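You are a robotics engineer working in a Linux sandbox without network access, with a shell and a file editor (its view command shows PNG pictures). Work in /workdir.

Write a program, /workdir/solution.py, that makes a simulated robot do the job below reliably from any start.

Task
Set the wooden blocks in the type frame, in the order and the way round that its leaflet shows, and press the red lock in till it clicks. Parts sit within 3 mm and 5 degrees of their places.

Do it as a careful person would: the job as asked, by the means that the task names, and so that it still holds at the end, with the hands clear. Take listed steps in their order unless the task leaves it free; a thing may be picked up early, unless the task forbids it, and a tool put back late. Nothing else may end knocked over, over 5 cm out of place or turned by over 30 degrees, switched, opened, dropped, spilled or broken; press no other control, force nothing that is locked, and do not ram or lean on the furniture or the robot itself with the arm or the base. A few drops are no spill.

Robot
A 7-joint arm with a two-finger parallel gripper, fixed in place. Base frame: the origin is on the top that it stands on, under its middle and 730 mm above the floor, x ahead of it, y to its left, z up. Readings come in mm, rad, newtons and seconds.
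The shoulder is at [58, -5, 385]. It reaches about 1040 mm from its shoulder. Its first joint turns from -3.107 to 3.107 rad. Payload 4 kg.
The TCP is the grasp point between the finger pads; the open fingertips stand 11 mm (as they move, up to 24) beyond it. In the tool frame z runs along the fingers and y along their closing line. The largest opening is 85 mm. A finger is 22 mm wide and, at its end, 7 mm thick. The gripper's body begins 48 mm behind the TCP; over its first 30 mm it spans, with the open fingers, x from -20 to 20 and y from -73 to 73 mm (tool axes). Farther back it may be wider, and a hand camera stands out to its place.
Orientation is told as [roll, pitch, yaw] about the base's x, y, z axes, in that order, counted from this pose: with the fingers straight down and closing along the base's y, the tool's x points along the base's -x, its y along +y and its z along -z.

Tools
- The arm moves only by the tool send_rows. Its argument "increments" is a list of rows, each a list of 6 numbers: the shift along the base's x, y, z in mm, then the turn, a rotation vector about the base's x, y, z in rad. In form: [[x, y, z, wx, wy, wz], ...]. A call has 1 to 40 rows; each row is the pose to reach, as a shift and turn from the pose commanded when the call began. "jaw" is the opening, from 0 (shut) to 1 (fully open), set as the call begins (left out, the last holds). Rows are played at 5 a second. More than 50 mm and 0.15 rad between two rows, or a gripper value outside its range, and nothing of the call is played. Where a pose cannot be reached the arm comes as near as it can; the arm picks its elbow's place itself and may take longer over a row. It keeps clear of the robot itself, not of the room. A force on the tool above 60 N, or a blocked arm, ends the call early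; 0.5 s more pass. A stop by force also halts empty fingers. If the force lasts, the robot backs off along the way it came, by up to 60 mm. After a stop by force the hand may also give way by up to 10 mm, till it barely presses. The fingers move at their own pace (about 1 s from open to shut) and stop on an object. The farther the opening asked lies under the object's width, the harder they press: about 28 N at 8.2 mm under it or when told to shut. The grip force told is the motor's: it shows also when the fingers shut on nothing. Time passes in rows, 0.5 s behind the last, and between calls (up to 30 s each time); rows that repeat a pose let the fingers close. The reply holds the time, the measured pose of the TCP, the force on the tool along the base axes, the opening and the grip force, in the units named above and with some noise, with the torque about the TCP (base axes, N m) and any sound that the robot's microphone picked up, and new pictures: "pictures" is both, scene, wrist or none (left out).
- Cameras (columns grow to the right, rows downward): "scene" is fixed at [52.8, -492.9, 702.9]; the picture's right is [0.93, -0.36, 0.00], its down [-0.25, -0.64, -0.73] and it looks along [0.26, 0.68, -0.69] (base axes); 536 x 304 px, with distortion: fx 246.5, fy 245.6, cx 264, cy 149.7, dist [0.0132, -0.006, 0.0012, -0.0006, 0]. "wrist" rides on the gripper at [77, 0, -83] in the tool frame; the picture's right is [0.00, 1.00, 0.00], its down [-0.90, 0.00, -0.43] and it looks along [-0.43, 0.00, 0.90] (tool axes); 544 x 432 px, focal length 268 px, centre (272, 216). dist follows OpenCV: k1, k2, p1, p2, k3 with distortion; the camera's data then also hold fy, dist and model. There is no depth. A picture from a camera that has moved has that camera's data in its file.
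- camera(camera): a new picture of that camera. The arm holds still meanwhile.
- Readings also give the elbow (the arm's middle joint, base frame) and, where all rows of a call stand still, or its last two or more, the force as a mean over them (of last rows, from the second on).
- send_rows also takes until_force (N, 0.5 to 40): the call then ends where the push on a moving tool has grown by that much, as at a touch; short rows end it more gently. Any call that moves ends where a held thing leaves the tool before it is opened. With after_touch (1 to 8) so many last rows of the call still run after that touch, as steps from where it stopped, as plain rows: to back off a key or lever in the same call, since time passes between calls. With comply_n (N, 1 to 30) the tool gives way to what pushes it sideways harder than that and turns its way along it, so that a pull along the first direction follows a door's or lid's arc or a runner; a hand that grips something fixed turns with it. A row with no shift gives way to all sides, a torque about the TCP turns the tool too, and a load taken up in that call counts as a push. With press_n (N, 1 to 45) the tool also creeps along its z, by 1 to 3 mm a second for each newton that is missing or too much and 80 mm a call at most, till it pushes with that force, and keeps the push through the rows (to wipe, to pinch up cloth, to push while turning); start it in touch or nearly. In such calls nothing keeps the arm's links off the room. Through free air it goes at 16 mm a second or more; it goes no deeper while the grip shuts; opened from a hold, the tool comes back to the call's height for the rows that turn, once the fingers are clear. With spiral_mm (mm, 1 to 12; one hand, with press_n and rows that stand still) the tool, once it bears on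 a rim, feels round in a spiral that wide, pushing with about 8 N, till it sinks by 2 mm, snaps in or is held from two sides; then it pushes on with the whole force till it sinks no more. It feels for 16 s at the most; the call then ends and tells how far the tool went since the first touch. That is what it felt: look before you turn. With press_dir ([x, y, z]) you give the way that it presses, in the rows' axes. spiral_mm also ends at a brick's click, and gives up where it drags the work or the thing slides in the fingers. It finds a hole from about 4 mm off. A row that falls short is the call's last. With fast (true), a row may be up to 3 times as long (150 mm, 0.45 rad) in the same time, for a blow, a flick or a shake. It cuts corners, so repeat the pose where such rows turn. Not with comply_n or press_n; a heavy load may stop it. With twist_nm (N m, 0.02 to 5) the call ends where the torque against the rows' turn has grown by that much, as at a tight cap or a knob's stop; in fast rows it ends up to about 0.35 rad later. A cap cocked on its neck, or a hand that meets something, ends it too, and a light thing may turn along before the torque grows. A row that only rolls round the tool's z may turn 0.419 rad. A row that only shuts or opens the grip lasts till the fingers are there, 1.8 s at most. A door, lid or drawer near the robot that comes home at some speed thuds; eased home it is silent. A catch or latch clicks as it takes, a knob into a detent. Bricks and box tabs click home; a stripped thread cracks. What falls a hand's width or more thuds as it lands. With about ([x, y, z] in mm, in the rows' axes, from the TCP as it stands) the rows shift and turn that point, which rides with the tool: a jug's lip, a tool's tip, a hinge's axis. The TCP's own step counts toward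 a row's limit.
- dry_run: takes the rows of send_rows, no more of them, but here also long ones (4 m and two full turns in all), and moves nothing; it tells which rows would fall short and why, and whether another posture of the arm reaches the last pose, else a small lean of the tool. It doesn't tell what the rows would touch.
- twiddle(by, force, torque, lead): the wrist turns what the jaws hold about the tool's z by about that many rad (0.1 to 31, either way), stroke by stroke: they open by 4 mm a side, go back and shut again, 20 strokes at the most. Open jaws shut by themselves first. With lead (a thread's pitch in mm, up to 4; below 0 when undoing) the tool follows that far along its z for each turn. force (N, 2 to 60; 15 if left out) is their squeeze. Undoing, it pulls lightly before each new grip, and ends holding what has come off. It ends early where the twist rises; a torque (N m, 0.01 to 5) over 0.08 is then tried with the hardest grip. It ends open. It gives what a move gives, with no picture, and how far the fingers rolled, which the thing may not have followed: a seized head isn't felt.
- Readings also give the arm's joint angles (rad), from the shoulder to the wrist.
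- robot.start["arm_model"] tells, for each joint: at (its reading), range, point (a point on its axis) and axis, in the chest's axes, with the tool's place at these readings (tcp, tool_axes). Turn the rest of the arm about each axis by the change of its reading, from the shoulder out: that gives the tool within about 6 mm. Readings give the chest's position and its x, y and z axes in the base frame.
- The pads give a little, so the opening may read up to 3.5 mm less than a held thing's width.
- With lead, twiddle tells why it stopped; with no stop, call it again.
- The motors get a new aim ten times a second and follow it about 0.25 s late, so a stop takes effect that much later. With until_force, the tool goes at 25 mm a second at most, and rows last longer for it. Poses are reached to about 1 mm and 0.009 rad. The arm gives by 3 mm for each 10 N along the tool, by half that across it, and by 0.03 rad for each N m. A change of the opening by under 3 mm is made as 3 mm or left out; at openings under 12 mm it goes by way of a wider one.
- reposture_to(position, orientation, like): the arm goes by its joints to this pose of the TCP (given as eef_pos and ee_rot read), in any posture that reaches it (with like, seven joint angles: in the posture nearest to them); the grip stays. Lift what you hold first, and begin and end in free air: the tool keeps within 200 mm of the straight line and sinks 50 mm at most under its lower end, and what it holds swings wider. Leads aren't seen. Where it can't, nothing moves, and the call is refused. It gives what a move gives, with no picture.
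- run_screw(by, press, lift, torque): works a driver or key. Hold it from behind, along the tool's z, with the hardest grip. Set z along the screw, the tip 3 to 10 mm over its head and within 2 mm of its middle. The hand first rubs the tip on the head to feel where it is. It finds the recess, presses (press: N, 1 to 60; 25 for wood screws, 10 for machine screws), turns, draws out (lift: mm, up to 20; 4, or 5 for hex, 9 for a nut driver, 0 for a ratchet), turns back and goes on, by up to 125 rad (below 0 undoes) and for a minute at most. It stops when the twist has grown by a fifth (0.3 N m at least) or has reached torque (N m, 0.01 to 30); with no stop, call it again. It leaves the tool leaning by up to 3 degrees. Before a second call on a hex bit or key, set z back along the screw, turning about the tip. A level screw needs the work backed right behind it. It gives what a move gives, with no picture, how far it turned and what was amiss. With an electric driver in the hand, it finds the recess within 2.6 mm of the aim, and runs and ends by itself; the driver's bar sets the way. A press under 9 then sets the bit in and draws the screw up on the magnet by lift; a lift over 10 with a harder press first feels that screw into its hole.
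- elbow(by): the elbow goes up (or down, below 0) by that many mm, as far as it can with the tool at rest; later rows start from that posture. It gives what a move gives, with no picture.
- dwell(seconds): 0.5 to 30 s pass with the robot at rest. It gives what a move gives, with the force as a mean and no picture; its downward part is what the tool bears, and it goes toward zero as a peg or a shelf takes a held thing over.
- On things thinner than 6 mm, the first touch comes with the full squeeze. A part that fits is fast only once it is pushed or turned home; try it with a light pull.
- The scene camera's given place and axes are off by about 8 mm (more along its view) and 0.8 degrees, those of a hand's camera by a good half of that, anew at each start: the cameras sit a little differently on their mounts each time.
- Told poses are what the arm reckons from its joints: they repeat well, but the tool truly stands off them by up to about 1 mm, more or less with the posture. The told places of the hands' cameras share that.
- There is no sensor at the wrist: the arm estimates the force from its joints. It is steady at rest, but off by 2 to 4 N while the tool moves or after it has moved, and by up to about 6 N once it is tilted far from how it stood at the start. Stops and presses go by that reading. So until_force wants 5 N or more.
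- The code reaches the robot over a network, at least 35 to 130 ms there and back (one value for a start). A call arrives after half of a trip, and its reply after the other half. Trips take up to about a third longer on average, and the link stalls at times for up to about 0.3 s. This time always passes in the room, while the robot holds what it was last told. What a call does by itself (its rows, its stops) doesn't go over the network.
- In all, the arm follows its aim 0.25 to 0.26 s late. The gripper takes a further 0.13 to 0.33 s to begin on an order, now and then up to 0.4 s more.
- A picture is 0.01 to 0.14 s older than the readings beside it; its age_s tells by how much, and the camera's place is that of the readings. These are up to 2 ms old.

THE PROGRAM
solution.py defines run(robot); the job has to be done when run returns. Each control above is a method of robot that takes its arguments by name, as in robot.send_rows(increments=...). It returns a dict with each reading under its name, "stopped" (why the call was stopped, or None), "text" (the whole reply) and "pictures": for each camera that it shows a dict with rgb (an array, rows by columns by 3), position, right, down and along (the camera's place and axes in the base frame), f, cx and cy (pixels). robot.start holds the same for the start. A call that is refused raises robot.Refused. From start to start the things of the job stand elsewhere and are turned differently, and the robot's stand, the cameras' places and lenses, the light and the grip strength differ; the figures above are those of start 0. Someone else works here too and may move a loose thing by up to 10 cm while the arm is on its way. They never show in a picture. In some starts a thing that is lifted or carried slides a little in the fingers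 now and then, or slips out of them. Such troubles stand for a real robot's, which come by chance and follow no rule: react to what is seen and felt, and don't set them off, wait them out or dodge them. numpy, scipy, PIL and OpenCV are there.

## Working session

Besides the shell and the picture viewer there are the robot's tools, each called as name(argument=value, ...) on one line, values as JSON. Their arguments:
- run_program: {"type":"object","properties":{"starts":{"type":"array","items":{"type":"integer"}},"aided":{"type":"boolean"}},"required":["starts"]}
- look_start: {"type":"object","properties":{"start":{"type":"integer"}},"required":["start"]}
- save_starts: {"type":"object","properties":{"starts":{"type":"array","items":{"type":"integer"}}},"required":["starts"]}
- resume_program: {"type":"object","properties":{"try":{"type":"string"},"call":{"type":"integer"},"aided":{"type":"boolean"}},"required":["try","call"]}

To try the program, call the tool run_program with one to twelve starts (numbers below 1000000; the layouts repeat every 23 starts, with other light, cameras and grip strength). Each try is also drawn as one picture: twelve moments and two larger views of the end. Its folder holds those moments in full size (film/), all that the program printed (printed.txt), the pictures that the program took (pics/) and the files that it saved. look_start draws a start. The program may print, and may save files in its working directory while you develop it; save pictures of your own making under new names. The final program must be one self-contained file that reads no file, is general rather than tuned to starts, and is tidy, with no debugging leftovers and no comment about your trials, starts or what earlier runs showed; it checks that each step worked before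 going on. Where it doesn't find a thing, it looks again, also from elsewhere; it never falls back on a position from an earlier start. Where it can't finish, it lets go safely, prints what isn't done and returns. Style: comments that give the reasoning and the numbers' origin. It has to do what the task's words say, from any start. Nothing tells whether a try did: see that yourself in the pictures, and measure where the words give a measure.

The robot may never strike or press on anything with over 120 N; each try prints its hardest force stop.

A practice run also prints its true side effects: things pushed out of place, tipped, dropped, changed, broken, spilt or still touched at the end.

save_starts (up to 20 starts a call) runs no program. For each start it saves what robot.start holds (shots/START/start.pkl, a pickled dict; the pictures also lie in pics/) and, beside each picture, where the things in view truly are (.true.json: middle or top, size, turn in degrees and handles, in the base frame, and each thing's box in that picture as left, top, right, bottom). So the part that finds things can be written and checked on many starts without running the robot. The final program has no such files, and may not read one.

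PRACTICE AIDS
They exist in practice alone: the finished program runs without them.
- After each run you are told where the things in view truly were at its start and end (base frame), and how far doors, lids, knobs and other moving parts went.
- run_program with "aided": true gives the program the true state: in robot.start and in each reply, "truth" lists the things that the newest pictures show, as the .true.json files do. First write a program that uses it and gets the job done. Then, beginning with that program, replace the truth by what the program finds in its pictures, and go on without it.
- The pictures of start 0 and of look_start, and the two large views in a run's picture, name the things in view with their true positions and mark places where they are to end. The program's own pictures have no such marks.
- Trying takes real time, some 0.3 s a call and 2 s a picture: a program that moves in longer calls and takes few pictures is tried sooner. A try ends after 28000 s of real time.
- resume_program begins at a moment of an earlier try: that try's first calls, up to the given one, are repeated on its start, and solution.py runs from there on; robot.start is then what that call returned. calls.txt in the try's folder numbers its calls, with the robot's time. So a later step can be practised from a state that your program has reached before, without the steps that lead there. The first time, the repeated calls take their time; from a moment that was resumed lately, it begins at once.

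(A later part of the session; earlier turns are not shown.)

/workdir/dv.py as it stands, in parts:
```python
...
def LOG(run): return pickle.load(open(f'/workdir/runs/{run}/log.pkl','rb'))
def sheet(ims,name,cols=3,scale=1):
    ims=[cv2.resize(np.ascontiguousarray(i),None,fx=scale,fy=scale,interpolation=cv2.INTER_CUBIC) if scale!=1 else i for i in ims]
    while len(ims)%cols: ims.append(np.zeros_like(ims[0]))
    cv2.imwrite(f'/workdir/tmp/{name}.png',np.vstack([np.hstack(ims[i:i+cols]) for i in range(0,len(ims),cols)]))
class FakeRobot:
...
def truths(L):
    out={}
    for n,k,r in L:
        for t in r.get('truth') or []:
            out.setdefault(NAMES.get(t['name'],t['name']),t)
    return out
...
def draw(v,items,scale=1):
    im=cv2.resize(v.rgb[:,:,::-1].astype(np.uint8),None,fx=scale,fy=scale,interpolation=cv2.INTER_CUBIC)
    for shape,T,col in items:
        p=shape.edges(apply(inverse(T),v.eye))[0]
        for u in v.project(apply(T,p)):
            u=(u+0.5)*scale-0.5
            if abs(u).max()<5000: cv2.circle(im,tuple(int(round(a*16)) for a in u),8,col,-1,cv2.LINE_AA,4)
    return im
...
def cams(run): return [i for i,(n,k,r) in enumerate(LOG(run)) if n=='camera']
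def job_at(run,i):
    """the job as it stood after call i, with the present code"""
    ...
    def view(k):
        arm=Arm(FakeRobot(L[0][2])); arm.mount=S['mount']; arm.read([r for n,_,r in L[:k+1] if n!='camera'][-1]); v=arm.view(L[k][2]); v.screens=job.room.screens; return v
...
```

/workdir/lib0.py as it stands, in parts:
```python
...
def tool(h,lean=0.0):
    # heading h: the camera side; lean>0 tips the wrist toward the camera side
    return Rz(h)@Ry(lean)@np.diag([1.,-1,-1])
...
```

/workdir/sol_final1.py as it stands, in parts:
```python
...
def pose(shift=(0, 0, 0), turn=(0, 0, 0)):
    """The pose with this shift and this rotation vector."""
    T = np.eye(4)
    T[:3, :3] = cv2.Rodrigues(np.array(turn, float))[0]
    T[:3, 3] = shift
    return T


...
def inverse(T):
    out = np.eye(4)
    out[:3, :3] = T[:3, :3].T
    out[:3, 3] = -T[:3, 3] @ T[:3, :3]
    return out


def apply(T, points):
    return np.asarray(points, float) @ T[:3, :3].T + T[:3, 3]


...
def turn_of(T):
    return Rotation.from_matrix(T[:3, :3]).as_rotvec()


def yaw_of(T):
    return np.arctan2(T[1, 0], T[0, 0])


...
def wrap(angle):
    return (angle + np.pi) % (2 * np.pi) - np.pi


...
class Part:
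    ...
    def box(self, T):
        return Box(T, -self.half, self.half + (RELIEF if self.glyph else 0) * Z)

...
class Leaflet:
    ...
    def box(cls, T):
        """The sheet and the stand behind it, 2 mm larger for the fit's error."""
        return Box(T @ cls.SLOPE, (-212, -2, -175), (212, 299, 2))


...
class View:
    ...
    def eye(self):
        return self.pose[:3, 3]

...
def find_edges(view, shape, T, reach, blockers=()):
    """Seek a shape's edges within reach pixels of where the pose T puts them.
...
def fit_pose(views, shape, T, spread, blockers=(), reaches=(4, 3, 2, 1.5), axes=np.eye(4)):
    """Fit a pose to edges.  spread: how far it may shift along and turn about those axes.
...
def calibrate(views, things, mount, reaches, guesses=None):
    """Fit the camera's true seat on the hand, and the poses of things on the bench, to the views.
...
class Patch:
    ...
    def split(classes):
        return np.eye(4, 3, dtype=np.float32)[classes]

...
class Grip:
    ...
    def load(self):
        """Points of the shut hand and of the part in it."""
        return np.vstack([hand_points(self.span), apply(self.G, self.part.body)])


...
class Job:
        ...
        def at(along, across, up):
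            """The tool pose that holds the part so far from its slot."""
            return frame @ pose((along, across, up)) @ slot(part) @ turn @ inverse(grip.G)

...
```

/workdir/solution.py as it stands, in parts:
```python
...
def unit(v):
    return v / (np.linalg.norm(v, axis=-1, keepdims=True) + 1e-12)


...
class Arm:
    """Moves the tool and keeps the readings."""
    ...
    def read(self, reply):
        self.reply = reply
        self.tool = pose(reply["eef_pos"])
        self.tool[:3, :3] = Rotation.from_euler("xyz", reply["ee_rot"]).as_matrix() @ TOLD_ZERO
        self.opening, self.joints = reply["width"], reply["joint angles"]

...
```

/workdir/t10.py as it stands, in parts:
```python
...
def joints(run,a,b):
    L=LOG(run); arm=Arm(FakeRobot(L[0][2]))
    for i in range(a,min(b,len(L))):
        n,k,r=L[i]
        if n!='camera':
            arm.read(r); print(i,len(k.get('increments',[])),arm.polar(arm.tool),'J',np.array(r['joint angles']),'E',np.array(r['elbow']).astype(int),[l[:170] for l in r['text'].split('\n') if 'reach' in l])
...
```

View /workdir/runs/025_start19/pics/000_scene.png

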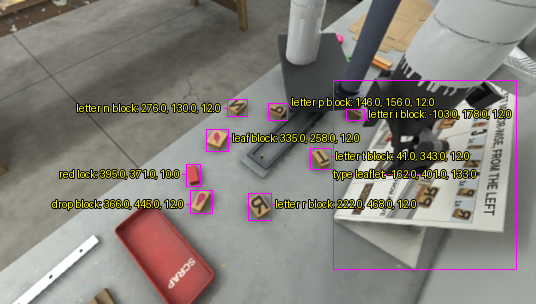

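```bash
cd /workdir && export OMP_NUM_THREADS=1 OPENBLAS_NUM_THREADS=1 && python3 rep.py 024_start12 0 48 v | cut -c1-150 | grep -v "camera$" | sed -n 1,200p | awk 'NR>8' | cut -c1-130; echo; cat runs/024_start19/notes.txt | grep -v camera | cut -c1-130
```

```text
11 fit_all 0.91 [-0.19 3.32 -9.66] [ 0.04 -1.46 -16.62] [405.79 100.67] 45.65 []
11 TAKE drop axis 1 cost 0.3 <true [658 211  12] y-135 t0>
   #12 t=49 10 {'jaw': 0.75} [656.7, 211.6, 73.4] F [-3.2, -0.6, -0.4] w 64.2
13 fit T ['0.98'] [581.15 148.91 10.5 ] 13.08 0.0 <true [583 149  12] y12 t0>
13 fit N ['0.87'] [580.23 261.76 10.5 ] 50.3 0.0 <true [583 262  12] y50 t0>
13 fit drop ['0.99'] [656.18 212. 10.5 ] -134.79 0.0 <true [658 211  12] y-135 t0>
13 recognise [('drop', 0.89), ('drop', 0.63)]
   #14 t=51 1  [656.9, 212.3, 58.6] F [-1.8, 0.5, 1.1] w 64.2
   #15 t=53 9 {'until_force': 8} [656.1, 212.1, 32.6] F [-1.5, 0.2, 0.9] w 64.2
   #16 t=54 1 {'jaw': 0.47} [656.0, 212.0, 32.4] F [-1.6, 0.0, 1.1] w 50.2
   #17 t=56 4  [655.2, 212.1, 75.0] F [-2.0, 1.0, -2.1] w 50.2
   #18 t=62 25  [329.7, 22.8, 74.7] F [-0.3, 1.0, 0.0] w 50.2
19 in hand 0.90 [ 0.58 -0.68 0. ] [-0.07 0.01 0.07]
19 frame 0.52 [-0.02 -0.58 0. ] [ 0. -0. 1.82]
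   #20 t=64 6 {'until_force': 8} [329.1, 22.7, 53.2] F [-2.5, 0.7, 1.8] w 50.2
   #21 t=64 1  [329.0, 22.6, 53.3] F [-2.5, 0.6, 1.9] w 50.2
   #22 t=66 10 {'until_force': 6} [329.3, 22.9, 51.4] F [-2.6, -1.0, 2.4] w 50.2 ["stopped in row 4: the force on the tool changed
22 down 0 [ 6.27 0.27 11. ]
   #23 t=67 1  [328.9, 22.7, 52.6] F [-2.1, -1.2, 0.3] w 50.2
   #24 t=68 10 {'until_force': 6} [329.4, 22.7, 51.2] F [-1.6, -0.2, 1.8] w 50.2 ["stopped in row 4: the force on the tool changed
24 down 0.7 [ 6.2 -0.05 10.8 ]
   #25 t=69 1  [328.8, 22.6, 53.0] F [-1.9, 0.6, 1.3] w 50.2
   #26 t=70 10 {'until_force': 6} [328.9, 21.6, 51.1] F [-3.5, 0.8, 3.6] w 50.2 ["stopped in row 4: the force on the tool changed 
26 down -0.7 [ 5.06 -0.46 10.7 ]
   #27 t=71 1  [328.3, 23.9, 53.6] F [-2.7, 0.5, 1.4] w 50.2
   #28 t=73 11 {'until_force': 6} [327.7, 24.5, 49.0] F [-5.1, 3.1, -2.3] w 50.2 ["stopped in row 6: the force on the tool changed
28 down 1.4 [6.28 2.68 8.59]
   #29 t=74 1  [331.5, 20.1, 53.6] F [-1.9, 1.3, -1.9] w 50.2
   #30 t=75 11 {'until_force': 6} [331.1, 20.9, 51.1] F [-2.2, 1.4, -0.1] w 50.2 ["stopped in row 4: the force on the tool changed
30 down -1.4 [ 6.16 -2.66 10.71]
   #31 t=76 2  [331.1, 21.6, 75.1] F [-3.5, 0.9, -2.0] w 50.2
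   #32 t=77 1  [328.7, 22.8, 73.9] F [-0.4, 1.0, 0.3] w 50.2
33 in hand 0.90 [0.36 0.14 0. ] [-0.07 0.02 0.05]
33 frame 0.80 [0.15 1.73 0. ] [-0. 0. -2.58]
   #34 t=79 6 {'until_force': 8} [326.7, 24.5, 53.1] F [-1.8, -0.1, 3.2] w 50.2
   #35 t=80 1  [326.8, 24.6, 53.4] F [-1.9, -0.2, 3.3] w 50.2
   #36 t=83 11 {'until_force': 6} [327.2, 24.7, 41.3] F [-2.2, 0.9, 6.8] w 50.2
36 down 0 [6.28 0.03 0.9 ]
   #37 t=84 5 {'until_force': 8} [323.3, 20.9, 41.3] F [0.2, 2.4, 4.1] w 50.2
37 slid [0.89 0.14 0.9 ]
   #38 t=85 1 {'jaw': 0.68} [322.7, 19.8, 40.3] F [-1.7, 0.9, 0.6] w 58.9
   #39 t=86 2  [322.8, 19.9, 73.3] F [-2.5, 1.0, 0.3] w 58.9
40 fit drop ['0.81'] [324.71 20.09 18.5 ] 45.6 0.0 [ 1.3 1.65 -0. ] <true [325  21  20] y45 t0>
40 TAKE T axis 1 cost 0.3 <true [583 149  12] y12 t0>
   #41 t=91 20 {'jaw': 0.75} [581.0, 147.8, 73.1] F [-2.2, 0.0, 0.0] w 63.8
42 fit T ['0.94'] [582.35 149.73 10.5 ] 12.88 0.0 <true [583 149  12] y12 t0>
42 fit N ['0.97'] [580.67 262.79 10.5 ] 50.99 0.0 <true [583 262  12] y50 t0>
42 recognise [('T', 0.88), ('T', 0.62)]
   #43 t=93 1  [582.3, 149.8, 57.1] F [-2.3, 0.3, 0.6] w 63.8
   #44 t=95 9 {'until_force': 8} [582.7, 150.3, 33.3] F [-1.9, -0.9, 1.2] w 63.8
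   #45 t=97 1 {'jaw': 0.47} [582.8, 150.2, 33.6] F [-1.8, -1.2, 1.8] w 50.2
   #46 t=98 4  [581.9, 149.7, 75.5] F [-2.2, 0.2, 0.4] w 50.2
   #47 t=100 9  [349.1, 44.4, 75.8] F [-1.3, -0.9, -0.6] w 50.2
48 in hand 0.82 [-1.24 0.11 0. ] [ 0.03 -0.07 0. ]
48 frame 0.24 [ 0.15 0.14 -0. ] [-0. -0. -1.01]

   #1 t=1 2  [22.7, 468.7, 289.9] F [-0.3, 0.3, 0.5] w 85.1 
   #2 t=6 7 {'jaw': 1.0} [217.2, 443.8, 289.9] F [-0.6, 0.2, -0.3] w 85.1 
   #4 t=9 13 {'jaw': 1.0} [181.9, 479.3, 290.2] F [-0.2, -0.9, 0.2] w 85.1 
   #6 t=14 22 {'jaw': 1.0} [323.7, 337.4, 290.1] F [0.2, -0.1, 0.4] w 85.1 
stock 7 17 0.64 0.0 0.0
   #9 t=41 3 {'jaw': 1.0} [342.9, 410.3, 289.1] F [0.4, -1.7, 1.1] w 85.1 
   #11 t=45 16 {'jaw': 1.0} [180.3, 459.6, 290.0] F [0.9, -0.8, 0.5] w 85.1 
   #13 t=49 14 {'jaw': 1.0} [181.0, 459.4, 290.0] F [1.1, -1.7, -0.5] w 85.1 
stock 7 17 0.65 0.0 0.0
   #16 t=78 1 {'jaw': 1.0} [178.7, 461.7, 289.9] F [1.1, -1.4, -0.3] w 85.1 
   #18 t=82 14 {'jaw': 1.0} [178.3, 461.2, 290.2] F [-0.5, -0.6, 1.4] w 85.1 
   #20 t=85 14 {'jaw': 1.0} [178.4, 461.2, 289.7] F [-0.2, -0.8, -0.3] w 85.1 
stock 6 14 0.67 0.0 0.0
```

```bash
cd /workdir && export OMP_NUM_THREADS=1 OPENBLAS_NUM_THREADS=1 && python3 - <<'EOF'
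from dv import *
L=LOG('024_start19'); print(cams('024_start19'))
ims=[L[i][2]['pictures']['wrist']['rgb'][:,:,::-1] for i in (0,3,5,7,10,12)]
sheet(ims,'a',3)
sc=L[8][2]['pictures']['scene']['rgb'][:,:,::-1]
cv2.imwrite('tmp/b.png',cv2.resize(np.ascontiguousarray(sc[0:220,170:450]),None,fx=4,fy=4,interpolation=cv2.INTER_CUBIC))
print({k:v for k,v in L[0][2]['pictures']['scene'].items() if k!='rgb'})
EOF
```

```text
[3, 5, 7, 8, 10, 12, 14, 15, 17, 19, 21, 22]
{'position': array([219.7, 644.6, 541. ]), 'right': array([-1.  ,  0.06,  0.  ]), 'down': array([ 0.05,  0.85, -0.52]), 'along': array([-0.03, -0.52, -0.85]), 'f': 218.6, 'cx': 264.0, 'cy': 149.7, 'fy': 217.8, 'dist': array([ 0.01, -0.01,  0.  , -0.  ,  0.  ]), 'model': 'radial', 'age_s': 0.048}
```

View /workdir/tmp/a.png

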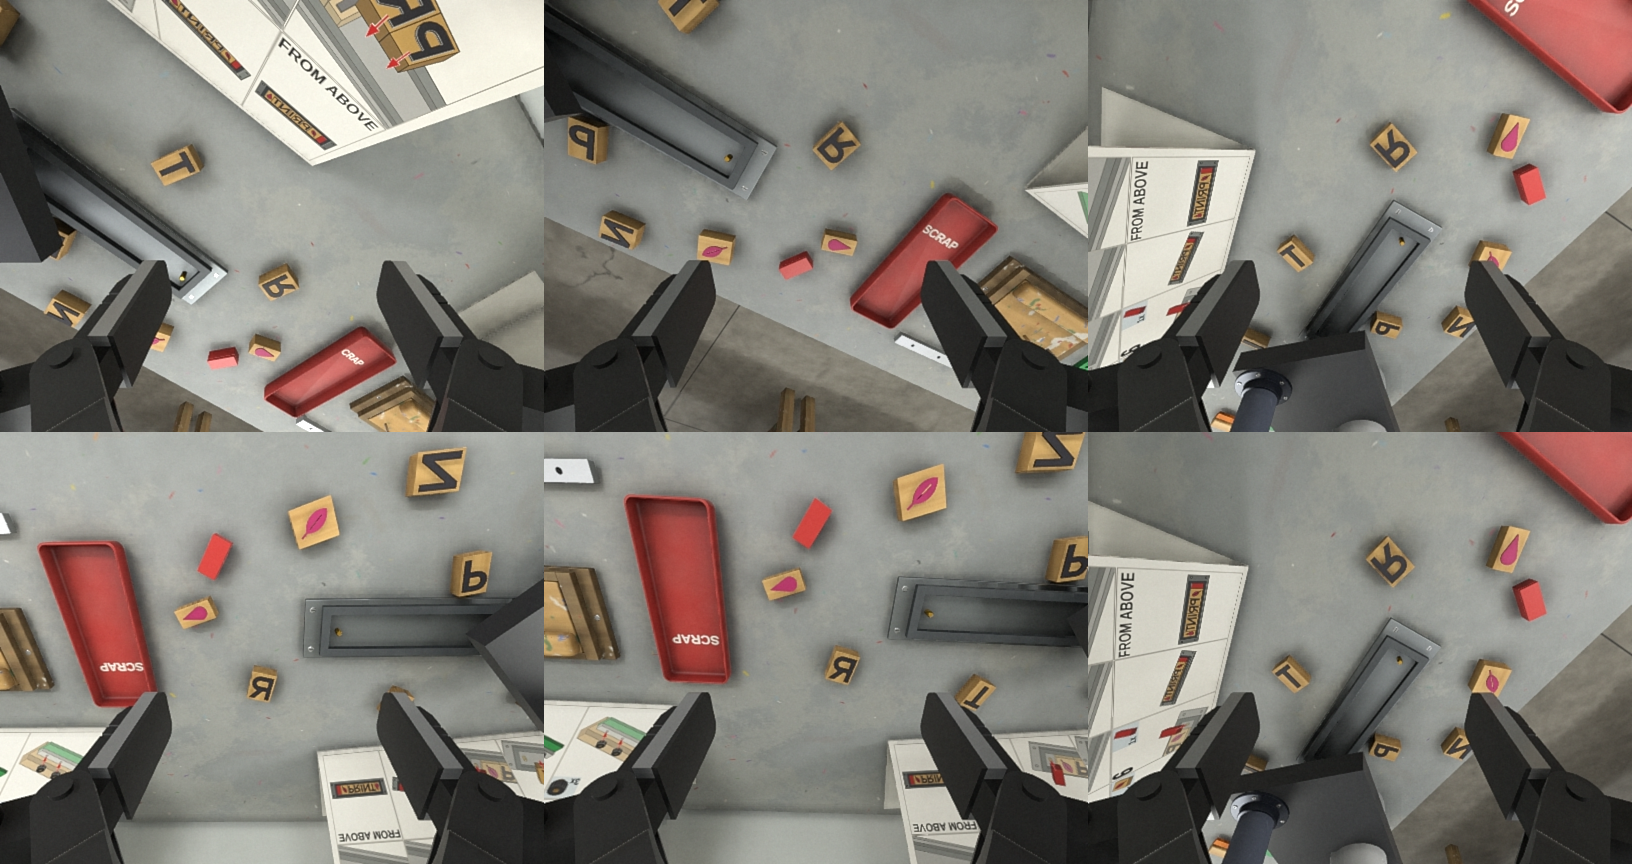

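View /workdir/tmp/b.png

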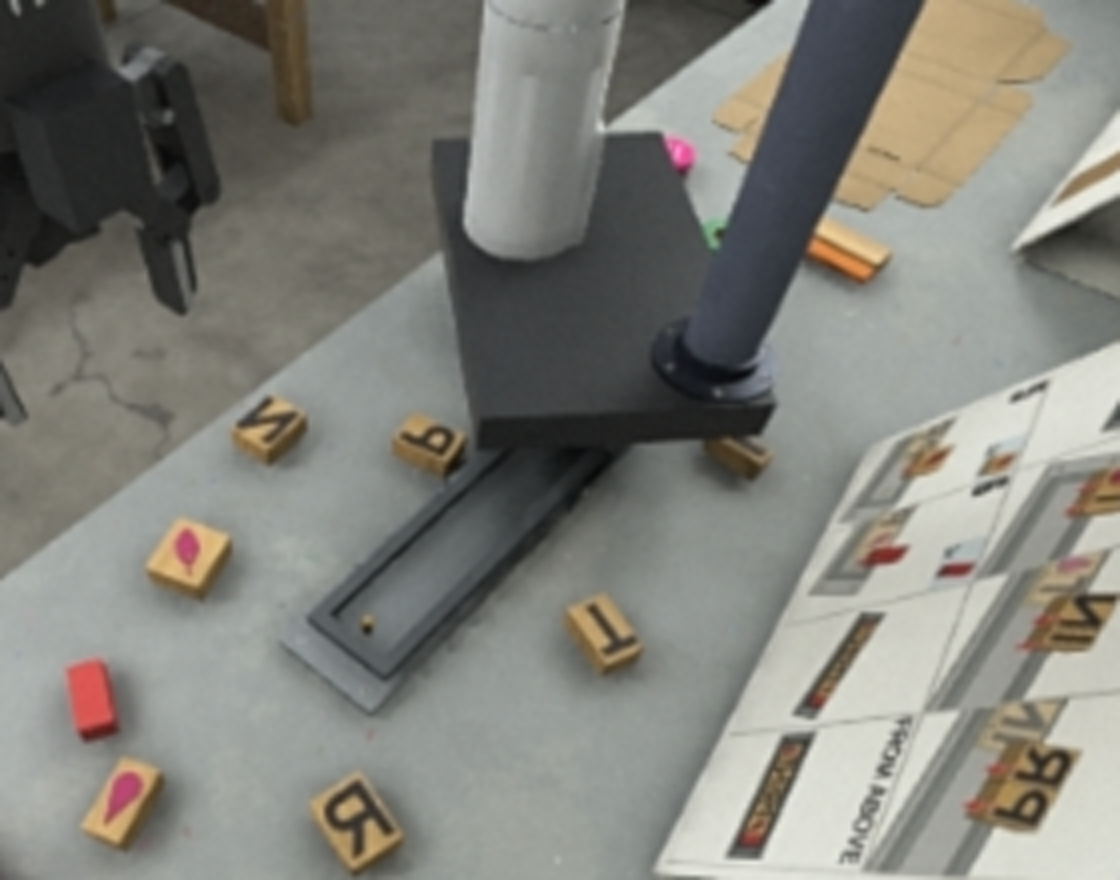

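```bash
cd /workdir && export OMP_NUM_THREADS=1 OPENBLAS_NUM_THREADS=1 && grep -h "^stock\|^fit_all" runs/024_start12/notes.txt; python3 - <<'EOF'
from dv import *
run='024_start12'; cs=cams(run); print(cs)
j=job_at(run,48); ims=[]
for c in (9,11,19,48):
    v=j.view(c); ims.append(draw(v,[(FrameShape,j.room.frame,(0,255,0))],1.5))
sheet(ims,'a',2)
EOF
```

```text
stock 8 21 0.87 1.0 0.0
fit_all 0.92 [-1.05  3.16 -9.79] [ -0.74   1.55 -24.42] [405.83 100.76] 46.22 []
fit_all 0.91 [-0.19  3.32 -9.66] [  0.04  -1.46 -16.62] [405.79 100.67] 45.65 []
[3, 5, 7, 9, 11, 13, 19, 33, 40, 42, 48, 62, 76, 81, 87, 101, 115]
```

View /workdir/tmp/a.png

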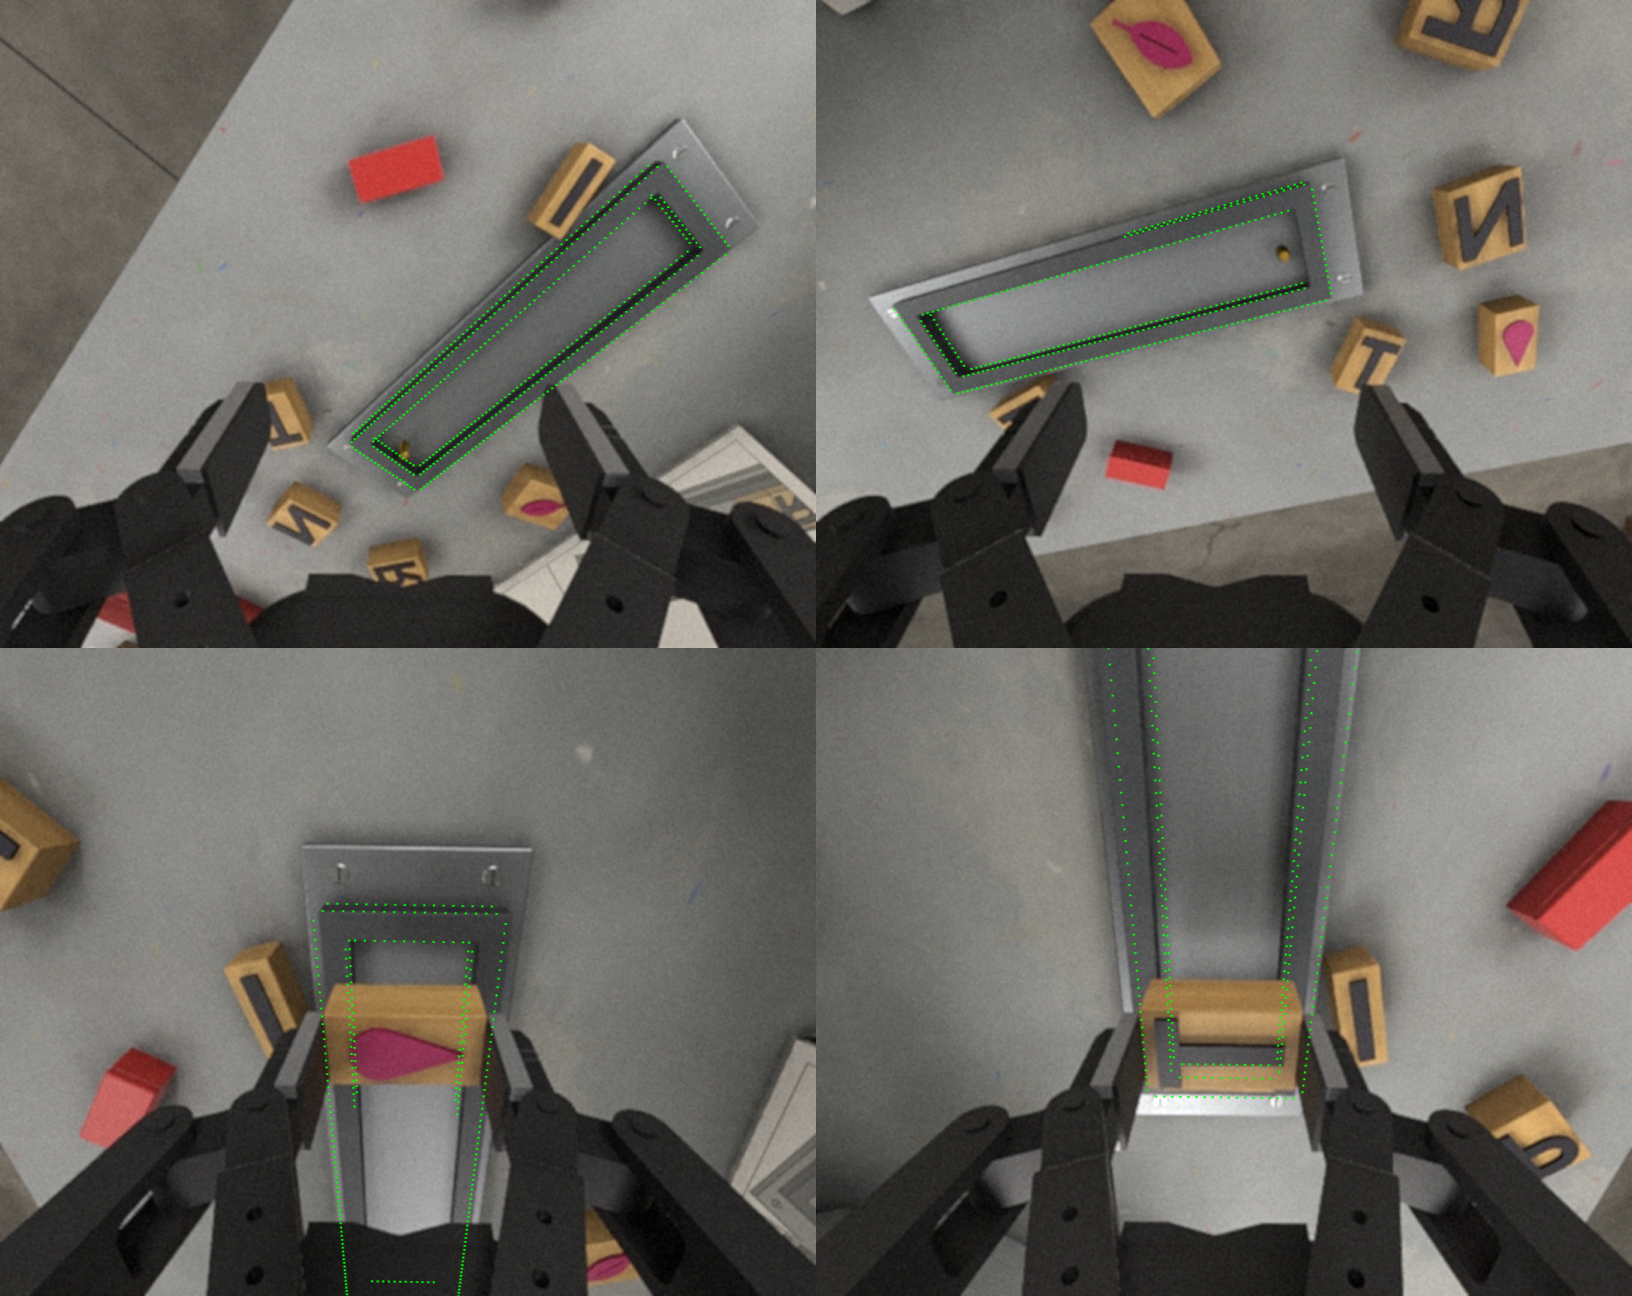

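```bash
cd /workdir && export OMP_NUM_THREADS=1 OPENBLAS_NUM_THREADS=1 && cat > t23.py <<'EOF'
from dv import *
run=sys.argv[1]; cs=cams(run); L=LOG(run)
j=job_at(run,cs[4]+1)
print('mount',j.arm.mount[:3,3],turn_of(j.arm.mount)*1e3,'frame',j.room.frame[:2,3],np.degrees(yaw_of(j.room.frame)))
vs=[j.view(c) for c in cs[:6]]
for c,v in zip(cs,vs):
    r=[r for n,_,r in L[:c+1] if n!='camera'][-1]
    print(c,r['eef_pos'],r['ee_rot'],'eye',v.eye,'j',np.array(r['joint angles']), 'cam in tool',apply(inverse(j.view(c).told@np.eye(4)),r['eef_pos']))
tr=truths(L)
for p,T in j.parts.items(): print(p.name,T[:2,3]-tr[p.name]['centre'][:2],'%.2f'%wrap(yaw_of(T)-np.radians(tr[p.name]['yaw'])).__mul__(57.3))
for n in (5,6):
    m,things=j.arm.mount,{**j.parts,FrameShape:j.room.frame}
    for it in range(4):
        m,things,s=calibrate(vs[:n],things,m,(2,1.5,1.5))
        print(n,it,'%.3f'%s,m[:3,3],turn_of(m)*1e3,things[FrameShape][:2,3],'%.2f'%np.degrees(yaw_of(things[FrameShape])))
EOF
python3 t23.py 024_start12; grep -h "^fit_all" runs/019*/notes.txt | awk 'NR%2==0' | cut -c1-100
```

```text
mount [-0.19  3.32 -9.66] [  0.04  -1.46 -16.62] frame [405.79 100.67] 45.64963000829179
3 [359.2, 118.8, 290.4] [-0.002, 0.003, -1.065] eye [321.22 186.61 383.5 ] j [ 0.51  0.19  0.16  2.07 -0.04  0.89  1.75] cam in tool [  0.07  33.73 107.74]
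5 [486.0, 99.2, 290.1] [-0.002, -0.002, -2.911] eye [561.62 117.05 383.3 ] j [ 0.63  0.46  0.58  1.73 -0.28  1.04  0.28] cam in tool [ -0.04  33.37 107.9 ]
7 [426.7, 44.7, 290.1] [0.004, 0.002, 1.56] eye [426.03 -33.34 383.6 ] j [ 0.93  0.44  1.12  1.96 -0.46  1.04 -1.19] cam in tool [ -0.39  33.71 108.27]
9 [478.0, 31.8, 169.8] [0.0, 0.0, 1.522] eye [474.13 -46.38 263.  ] j [ 0.65  0.73  0.88  1.95 -0.77  0.83 -0.97] cam in tool [ -0.06  33.65 108.2 ]
11 [461.4, 158.7, 170.3] [-0.003, 0.002, -1.065] eye [423.42 226.53 263.5 ] j [ 0.28  0.62 -0.13  1.87  0.12  0.66  1.59] cam in tool [  0.31  33.59 107.86]
13 [656.7, 211.6, 73.4] [-0.002, -0.003, -2.353] eye [710.5  268.39 167.  ] j [ 0.43  1.13  0.22  1.08 -0.24  0.96  0.59] cam in tool [  1.32  33.63 108.48]
lock [ 0.6  -1.39] 0.37
leaf [-2.53 -1.95] 0.61
T [-0.46  0.71] 1.49
N [-2.2   0.36] 0.62
drop [-0.9   1.57] 0.06
R [-3.29 -0.15] 1.60
I [ 0.63 -3.01] 0.33
P [ 2.43 -2.61] 1.05
5 0 0.917 [-0.17  3.33 -9.65] [  0.08  -1.52 -16.56] [405.79 100.67] 45.64
5 1 0.917 [-0.17  3.32 -9.65] [  0.05  -1.53 -16.6 ] [405.78 100.66] 45.65
5 2 0.917 [-0.17  3.33 -9.64] [  0.08  -1.53 -16.53] [405.79 100.67] 45.64
5 3 0.916 [-0.18  3.32 -9.66] [  0.06  -1.51 -16.6 ] [405.79 100.67] 45.65
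6 0 0.920 [-0.    3.09 -9.06] [ -0.37  -1.97 -15.99] [405.88 100.72] 45.63
6 1 0.919 [-0.    3.09 -9.06] [ -0.35  -1.96 -16.05] [405.88 100.71] 45.63
6 2 0.918 [ 0.    3.08 -9.07] [ -0.39  -1.97 -16.04] [405.89 100.72] 45.63
6 3 0.918 [-0.    3.08 -9.07] [ -0.4   -1.95 -16.04] [405.89 100.72] 45.63
fit_all 0.95 [-4.25 -1.4   8.26] [-3.94 -4.89  7.35] [335.33 102.14] 44.7 []
fit_all 0.97 [-1.18 -1.67 -0.2 ] [-2.7  -1.43 -1.79] [335.67 102.79] 45.08 []
fit_all 0.97 [3.01 6.14 5.85] [-0.8  -8.35  0.2 ] [ 360.29 -215.47] -0.13 []
fit_all 0.96 [-0.32  1.89 -2.37] [-2.27 -9.22 -7.75] [338.78 314.23] -179.91 []
fit_all 0.97 [1.37 1.76 0.83] [ 2.2  -4.9   1.98] [370.78  67.78] 45.21 []
fit_all 0.97 [1.13 2.25 0.14] [ 7.28  7.33 -2.65] [371.8 138.4] 45.45 []
fit_all 0.96 [ 0.48 -1.73  8.27] [-9.08  7.02 16.49] [265.64 309.33] 89.96 []
fit_all 0.96 [-1.51  1.64 -5.17] [11.22  4.12 -7.92] [406.57 102.76] 45.08 ['T']
fit_all 0.97 [ 2.98 -1.39 -1.49] [-3.77 -5.65  8.55] [339.11 314.49] 179.91 []
fit_all 0.97 [ 3.38 -2.99 -2.27] [-1.39 -5.64  8.24] [340.47 314.96] 179.92 []
fit_all 0.95 [-1.37 -0.67 13.27] [-0.65 12.11 -6.65] [370.32  66.81] 45.03 []
fit_all 0.96 [-0.8   2.46  6.33] [-2.32  1.63 -5.91] [406.21 102.94] 45.24 []
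```

```bash
cd /workdir && export OMP_NUM_THREADS=1 OPENBLAS_NUM_THREADS=1 && tail -32 runs/023_start12/calls.txt | tr '\n' ';'; echo; cat > t24.py <<'EOF'
from dv import *
import os
for run in sorted(os.listdir('runs')):
    if not run.startswith(tuple(sys.argv[1:])) or not os.path.exists(f'runs/{run}/log.pkl'): continue
    L=LOG(run); S=pickle.load(open(f'runs/{run}/states.pkl','rb')); F=S[max(S)]['frame']
    if F is None: continue
    R=[r for n,k,r in L if n!='camera']
    e=apply(inverse(F),[r['elbow'] for r in R]); J=np.array([r['joint angles'] for r in R])
    i=e[:,1].argmax()
    print(run,'base in frame',apply(inverse(F),(58,-5,0))[:2].round(),'elbow max y %.0f'%e[i,1],'at',i,'j3 range',J[:,2].min(),J[:,2].max(),'start j3',J[0,2])
EOF
python3 t24.py 019 020 021 024
```

```text
1007 1301.3 s send_rows;1008 1302.4 s send_rows;1009 1303.4 s send_rows;1010 1304.4 s send_rows;1011 1305.5 s send_rows;1012 1306.5 s send_rows;1013 1307.5 s send_rows;1014 1308.6 s send_rows;1015 1309.6 s send_rows;1016 1310.6 s send_rows;1017 1311.7 s send_rows;1018 1312.7 s send_rows;1019 1313.7 s send_rows;1020 1314.7 s send_rows;1021 1315.8 s send_rows;1022 1316.8 s send_rows;1023 1317.8 s send_rows;1024 1318.8 s send_rows;1025 1319.8 s send_rows;1026 1320.9 s send_rows;1027 1321.9 s send_rows;1028 1322.9 s send_rows;1029 1324.0 s send_rows;1030 1325.0 s send_rows;1031 1326.1 s send_rows;1032 1327.1 s send_rows;1033 1328.1 s send_rows;1034 1329.2 s send_rows;1035 1330.2 s send_rows;1036 1331.2 s send_rows;1037 1332.2 s send_rows;1038 1333.8 s send_rows;
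019_start46 base in frame [-272.  119.] elbow max y 167 at 14 j3 range -0.75 0.93 start j3 0.77
019_start47 base in frame [-272.  120.] elbow max y 80 at 2 j3 range -0.735 0.525 start j3 0.501
019_start48 base in frame [-303.  210.] elbow max y 158 at 71 j3 range -1.045 0.29 start j3 0.07
019_start49 base in frame [281. 319.] elbow max y 256 at 0 j3 range -0.585 0.613 start j3 -0.415
019_start50 base in frame [-272.  171.] elbow max y 145 at 4 j3 range -0.581 0.504 start j3 -0.487
019_start51 base in frame [-322.  123.] elbow max y 270 at 32 j3 range -0.97 1.393 start j3 -0.016
019_start52 base in frame [-314.  207.] elbow max y 228 at 1 j3 range -0.4 0.857 start j3 -0.279
019_start53 base in frame [-322.  171.] elbow max y 182 at 95 j3 range -0.663 0.897 start j3 -0.499
019_start54 base in frame [281. 320.] elbow max y 155 at 6 j3 range -0.314 1.038 start j3 -0.131
019_start55 base in frame [282. 320.] elbow max y 331 at 0 j3 range -0.728 0.401 start j3 -0.728
019_start56 base in frame [-272.  170.] elbow max y 145 at 2 j3 range -0.815 0.918 start j3 0.918
019_start57 base in frame [-322.  171.] elbow max y 143 at 2 j3 range -0.436 0.853 start j3 0.853
020_start25 base in frame [-302.  208.] elbow max y 186 at 93 j3 range -1.264 0.309 start j3 0.089
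020_start72 base in frame [283. 319.] elbow max y 243 at 141 j3 range -0.621 1.056 start j3 -0.14
020_start76 base in frame [-320.  172.] elbow max y 218 at 26 j3 range -1.311 1.098 start j3 -0.127
021_start69 base in frame [-273.  120.] elbow max y 305 at 202 j3 range -0.806 1.281 start j3 -0.152
021_start74 base in frame [-322.  121.] elbow max y 303 at 225 j3 range -0.504 1.573 start j3 0.042
024_start12 base in frame [-319.  175.] elbow max y 204 at 0 j3 range -0.145 1.117 start j3 -0.134
```

```bash
cd /workdir && python3 - <<'EOF'
import json,glob,numpy as np
fs=sorted(glob.glob('runs/023_start12/pics/*_wrist.json'),key=lambda f:int(f.split('/')[-1].split('_')[0]))
print(len(fs))
for f in fs[-14:]:
    d=json.load(open(f)); print(f.split('/')[-1],np.round(d['position']),np.round(d['along'],2),np.round(d['right'],2))
EOF
ls runs/023_start12 runs/023_start12/film | tr '\n' ' '
```

```text
113
943_wrist.json [363. 196. 158.] [-0.3 -0.3 -0.9] [ 0.71 -0.7  -0.  ]
949_wrist.json [360. 198. 158.] [-0.3  -0.32 -0.9 ] [ 0.72 -0.69  0.01]
955_wrist.json [404.  98. 159.] [-0.3  -0.31 -0.9 ] [ 0.72 -0.7   0.  ]
969_wrist.json [405.  97. 158.] [-0.3  -0.31 -0.9 ] [ 0.72 -0.7  -0.  ]
983_wrist.json [361. 196. 159.] [-0.3  -0.31 -0.9 ] [ 0.72 -0.7  -0.  ]
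988_wrist.json [360. 198. 158.] [-0.3  -0.31 -0.9 ] [ 0.72 -0.7   0.  ]
994_wrist.json [404.  99. 158.] [-0.3  -0.31 -0.9 ] [ 0.72 -0.7  -0.  ]
1009_wrist.json [406.  99. 158.] [-0.3  -0.31 -0.9 ] [ 0.72 -0.69  0.  ]
1023_wrist.json [363. 198. 157.] [-0.3  -0.31 -0.9 ] [ 0.72 -0.69 -0.  ]
1028_wrist.json [362. 198. 158.] [-0.3  -0.31 -0.9 ] [ 0.72 -0.7  -0.  ]
1037_wrist.json [427.  56. 253.] [-0.42 -0.06 -0.9 ] [ 0.15 -0.99 -0.01]
1039_wrist.json [329. -30. 253.] [ 0.12  0.42 -0.9 ] [-0.96  0.28 -0.  ]
1041_wrist.json [372. -18. 253.] [-0.43  0.03 -0.9 ] [-0.06 -1.   -0.  ]
1043_wrist.json [308. 108. 253.] [ 0.24 -0.36 -0.9 ] [0.83 0.55 0.01]
runs/023_start12: calls.txt film film.png pics printed.txt solution.py  runs/023_start12/film: 00_0s.png 01_64s.png 02_112s.png 03_160s.png 04_223s.png 05_308s.png 06_470s.png 07_646s.png 08_796s.png 09_930s.png 10_1144s.png 11_1334s.png 
```

```bash
cd /workdir && export OMP_NUM_THREADS=1 OPENBLAS_NUM_THREADS=1 && cat > t25.py <<'EOF'
from dv import *
for run in sys.argv[1:]:
    L=LOG(run); arm=Arm(FakeRobot(L[0][2])); out=[]; last=None
    for i,(n,k,r) in enumerate(L):
        if n=='camera': continue
        arm.read(r); w=arm.tool[:3,3]-arm.hand*arm.tool[:3,2]-arm.shoulder
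        side=(np.array(r['elbow'])-arm.shoulder)@unit(np.cross(Z,w))
        if last is None or abs(side-last)>25: out.append('%d:%d(%.1f)'%(i,side,arm.joints[6])); last=side
    print(run,' '.join(out))
EOF
python3 t25.py 024_start12 019_start51 021_start74 019_start48; grep -n "elbow" runs/0*/notes.txt | head -3; grep -l "robot.elbow" runs/*/solution.py | head -3; python3 - <<'EOF'
import pickle
L=pickle.load(open('/workdir/runs/024_start12/log.pkl','rb')); print(L[14][2]['text']); print(L[0][2]['arm_model'])
EOF
```

```text
024_start12 0:-25(2.0) 2:5(1.8) 4:67(0.3) 6:127(-1.2) 10:-27(1.6) 12:30(0.6) 18:103(-0.8) 37:132(-0.5) 39:106(-0.7) 41:56(0.2) 47:-5(0.8)
019_start51 0:-8(2.3) 4:71(0.3) 8:126(-0.9) 10:-35(1.5) 12:18(0.3) 18:105(-1.6) 23:-1(1.1) 38:135(-1.4) 44:-8(0.6) 53:75(-0.3) 67:40(-0.1) 70:-4(0.6) 73:118(-1.1) 77:37(0.4) 79:-35(1.8) 81:72(0.5) 87:17(0.8) 96:56(0.7) 102:85(0.6) 111:49(0.9) 117:152(-1.1) 122:14(1.5) 137:45(1.0) 152:-17(0.8) 160:64(-0.3) 162:-33(-0.5) 163:-139(2.5) 178:-105(3.0) 184:-47(0.7) 187:-196(2.5)
021_start74 0:0(2.0) 4:89(0.4) 6:141(-1.1) 10:-9(1.7) 12:36(0.4) 18:122(-1.5) 23:28(1.2) 38:154(-1.3) 44:-11(0.8) 53:93(-0.2) 59:0(0.7) 68:53(0.6) 89:149(-1.1) 94:4(1.4) 109:30(0.9) 124:-11(0.8) 141:52(-0.9) 148:118(-1.1) 150:10(0.5) 183:-15(-0.3) 237:19(-0.2) 243:-10(0.3) 276:46(-0.7) 278:86(-1.4) 280:-1(0.0) 282:-74(1.4) 284:124(-0.0) 290:20(0.5)
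019_start48 0:4(-1.9) 4:-71(-0.2) 6:-156(1.1) 10:12(-1.6) 12:-110(1.2) 18:-2(-1.7) 25:-155(1.1) 29:-48(-0.3) 31:34(-1.7) 33:-19(-0.1) 36:30(-0.1) 38:-15(-0.2) 41:11(-0.2) 46:-17(-0.2) 48:-149(0.7) 54:11(-1.8) 60:-15(-1.8) 63:11(-1.5) 69:-66(-0.2) 73:-37(-0.2) 86:32(-2.0) 103:-52(-0.2) 105:39(-2.0) 111:-69(-0.0) 120:-1(-0.7) 129:-126(1.1) 131:-73(0.1) 133:-102(0.0) 141:-75(-0.1) 149:-48(-0.0) 152:34(-1.5) 157:-102(0.5)
runs/016_start26/notes.txt:436:elbow: [224.9, 257.0, 674.9]
runs/016_start26/notes.txt:457:elbow: [304.9, 217.9, 649.1]
runs/016_start26/notes.txt:497:elbow: [133.8, 303.9, 666.0]
clock: 50.9
eef_pos: [656.9, 212.3, 58.6]
ee_rot: [0.0, -0.001, -2.355]
force: [-1.8, 0.5, 1.1]
wrist_torque: [-0.12, -0.13, -0.08]
width: 64.2
grasp_force: 0.0
joint angles: [0.435, 1.15, 0.216, 1.079, -0.244, 0.939, 0.59]
elbow: [411.0, 157.1, 556.1]
joints allow a turn about the tool's z of: [4.014, -2.967]
chest position: [-0.0, -0.1, 384.8]
chest axes: [[1.0, 0.0, 0.0], [0.0, 1.0, 0.0], [0.0, 0.0, 1.0]]
{'at': [0.94283, 0.5503, -0.13387, 1.62281, 0.08744, 0.97459, 2.03767], 'range': [[-3.05433, 3.05433], [-2.19911, 2.19911], [-3.05433, 3.05433], [0.03491, 2.53073], [-3.05433, 3.05433], [-2.04204, 2.04204], [-3.05433, 3.05433]], 'point': [[60.0, 0.0, -128.3], [64.3, -3.2, 0.0], [134.2, 82.1, 179.3], [193.3, 174.3, 359.1], [265.2, 331.4, 242.4], [304.5, 409.8, 182.9], [304.6, 409.6, 15.4]], 'axis': [[0.0, 0.0, 1.0], [-0.8092, 0.5875, 0.0], [-0.3073, -0.4232, -0.8523], [-0.8688, 0.4903, 0.0698], [-0.3718, -0.7389, 0.5619], [-0.894, 0.448, -0.0025], [-0.002, 0.0016, 1.0]], 'slides': [False, False, False, False, False, False, False], 'tcp': [304.9, 409.4, -126.6], 'tool_axes': [[-1.0, -0.0024, -0.002], [-0.0024, 1.0, -0.0016], [0.002, -0.0016, -1.0]]}
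```

```bash
cd /workdir && export OMP_NUM_THREADS=1 OPENBLAS_NUM_THREADS=1 && cat > t26.py <<'EOF'
from dv import *
# per view: where the frame is seen (wide capture), in the believed frame's axes
for run in sys.argv[1:]:
    cs=cams(run); L=LOG(run); S=pickle.load(open(f'runs/{run}/states.pkl','rb'))
    print(run)
    for c in cs[3:16]:
        j=job_at(run,max(c,cs[4]+1)); v=j.view(c); F=j.room.frame
        r=[r for n,_,r in L[:c+1] if n!='camera'][-1]; j.arm.read(r)
        bl=[p.box(T) for p,T in j.parts.items()]+([j.held.part.box(j.arm.tool@j.held.G)] if j.held else [])
        t=time.time()
        fits=[fit_pose([v],FrameShape,F@pose((x,y,0)),(0.5,1,0.01,1e-4,1e-4,0.01),bl,(3,2,1.5),F) for x in (0,-2.5,2.5) for y in (0,-2,2,-4,4,-6,6)]
        T,s=max(fits,key=lambda f:f[1]); D=inverse(F)@T
        tcp=apply(inverse(F),j.arm.tool[:3,3]); at=apply(D,tcp*(1,0,0))-tcp*(1,0,0)
        n=find_edges(v,FrameShape,T,2,bl)[3]
        if n>15: print(c,'tcp',tcp.round(),'head %4.0f'%np.degrees(yaw_of(inverse(F)@j.arm.tool)),'n',n,'s %.2f/%.2f'%(s,fits[0][1]),'off',at[:2],'yaw %.1f'%(yaw_of(D)*1e3),'j3 %.1f'%j.arm.joints[2],'%.2fs'%(time.time()-t))
EOF
python3 t26.py 024_start12 019_start51 019_start46
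```

```text
024_start12
9 tcp [   1. -100.  170.] head -138 n 479 s 0.89/0.86 off [-0.41  0.01] yaw 0.2 j3 0.9 0.43s
11 tcp [ 80.   1. 170.] head   73 n 380 s 0.93/0.91 off [-0.   -0.05] yaw -1.7 j3 -0.1 0.39s
19 tcp [-109.   -0.   75.] head  180 n 107 s 0.83/0.52 off [-0.01  2.56] yaw 4.0 j3 0.5 0.31s
33 tcp [-110.    1.   74.] head -180 n 103 s 0.84/0.78 off [0.18 2.2 ] yaw 4.1 j3 0.5 0.31s
40 tcp [-116.    3.   73.] head  180 n 149 s 0.82/0.77 off [0.69 2.11] yaw 0.5 j3 0.5 0.32s
42 tcp [156. -92.  73.] head  -33 n 95 s 0.82/0.70 off [-0.01  0.11] yaw -3.7 j3 0.3 0.29s
48 tcp [-80.   1.  76.] head   -0 n 184 s 0.89/0.24 off [0.08 3.49] yaw 1.5 j3 0.0 0.35s
62 tcp [-80.  -0.  76.] head   -0 n 175 s 0.83/0.24 off [2.5  3.46] yaw -0.4 j3 0.0 0.35s
76 tcp [-39.  99.  75.] head    0 n 223 s 0.70/0.68 off [-2.5   2.09] yaw -0.1 j3 0.0 0.34s
81 tcp [-40. 100.  74.] head   -0 n 214 s 0.73/0.68 off [0.   1.96] yaw 1.4 j3 0.0 0.49s
87 tcp [-80.  -0.  74.] head   -0 n 173 s 0.84/0.23 off [2.47 3.45] yaw -0.7 j3 0.0 0.47s
101 tcp [-79.  -2.  75.] head   -0 n 176 s 0.85/0.24 off [0.07 3.7 ] yaw 0.8 j3 0.0 0.42s
019_start51
9 tcp [  0.   0. 170.] head -119 n 341 s 0.93/0.93 off [-0.15 -0.08] yaw 0.5 j3 0.8 0.49s
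11 tcp [ 79. 100. 170.] head   94 n 440 s 0.95/0.95 off [-0.01 -0.33] yaw -1.8 j3 -0.2 0.56s
19 tcp [ 260. -101.   68.] head -135 n 25 s 0.92/0.00 off [-2.38 -2.69] yaw 9.7 j3 0.7 0.19s
24 tcp [261. -99.  76.] head   45 n 50 s 0.96/0.63 off [-2.75 -1.14] yaw -2.5 j3 0.0 0.27s
30 tcp [-108.    0.   76.] head   -0 n 166 s 0.99/0.98 off [2.5  1.31] yaw -1.9 j3 0.1 0.44s
37 tcp [-113.    1.   76.] head   -0 n 172 s 0.95/0.95 off [0.54 1.59] yaw -2.2 j3 0.1 0.46s
45 tcp [-81.   0.  75.] head   -0 n 166 s 0.94/0.92 off [2.5  1.02] yaw -1.4 j3 -0.0 0.42s
52 tcp [-88.   0.  74.] head    0 n 178 s 0.89/0.89 off [0.15 1.39] yaw -2.6 j3 -0.0 0.46s
54 tcp [ 10. -67.  74.] head  -92 n 225 s 0.89/0.85 off [ 0.07 -0.13] yaw -0.2 j3 0.4 0.49s
63 tcp [  -0. -100.  170.] head  -93 n 364 s 0.95/0.94 off [-0.12  0.16] yaw -0.6 j3 0.6 0.51s
65 tcp [  1. -73.  75.] head  -79 n 224 s 0.89/0.82 off [-0.49 -0.17] yaw 1.0 j3 0.3 0.48s
019_start46
9 tcp [ -0.   0. 170.] head   73 n 446 s 0.99/0.99 off [ 0.12 -0.14] yaw 0.5 j3 -0.1 0.47s
11 tcp [  0.   1. 169.] head -122 n 343 s 0.89/0.89 off [-0.22 -0.1 ] yaw 0.7 j3 0.8 0.45s
13 tcp [  87. -130.   77.] head  -58 n 48 s 0.94/0.52 off [-0.    1.24] yaw -4.1 j3 0.2 0.31s
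22 tcp [ -80. -100.  170.] head    8 n 293 s 0.80/0.80 off [0.23 0.24] yaw -0.5 j3 0.0 0.43s
24 tcp [-80. -60. 170.] head   71 n 247 s 0.93/0.93 off [ 0.44 -0.36] yaw 0.8 j3 -0.3 0.33s
26 tcp [-80. -60. 170.] head  -44 n 447 s 0.91/0.91 off [0.04 0.02] yaw -1.6 j3 0.3 0.52s
28 tcp [ -80. -120.  170.] head -167 n 397 s 0.92/0.92 off [-0.13 -0.35] yaw 1.3 j3 0.9 0.39s
30 tcp [-89.  -1.  77.] head  -54 n 146 s 0.76/0.76 off [0.25 0.08] yaw -6.3 j3 0.4 0.44s
36 tcp [-160. -147.   72.] head  -90 n 33 s 0.53/0.45 off [-2.5  -0.62] yaw -1.1 j3 0.0 0.22s
41 tcp [-157. -140.   76.] head   -0 n 56 s 0.50/0.30 off [ 2.59 -0.64] yaw -7.1 j3 0.1 0.24s
47 tcp [-108.   -0.   77.] head   -0 n 159 s 0.92/0.89 off [-2.5  -0.81] yaw 1.2 j3 0.1 0.37s
54 tcp [-113.   -1.   77.] head    0 n 139 s 0.93/0.93 off [ 0.12 -0.76] yaw 0.0 j3 0.1 0.32s
56 tcp [56. 76. 76.] head -118 n 238 s 0.79/0.78 off [-1.   -0.04] yaw -1.5 j3 -0.0 0.29s
```

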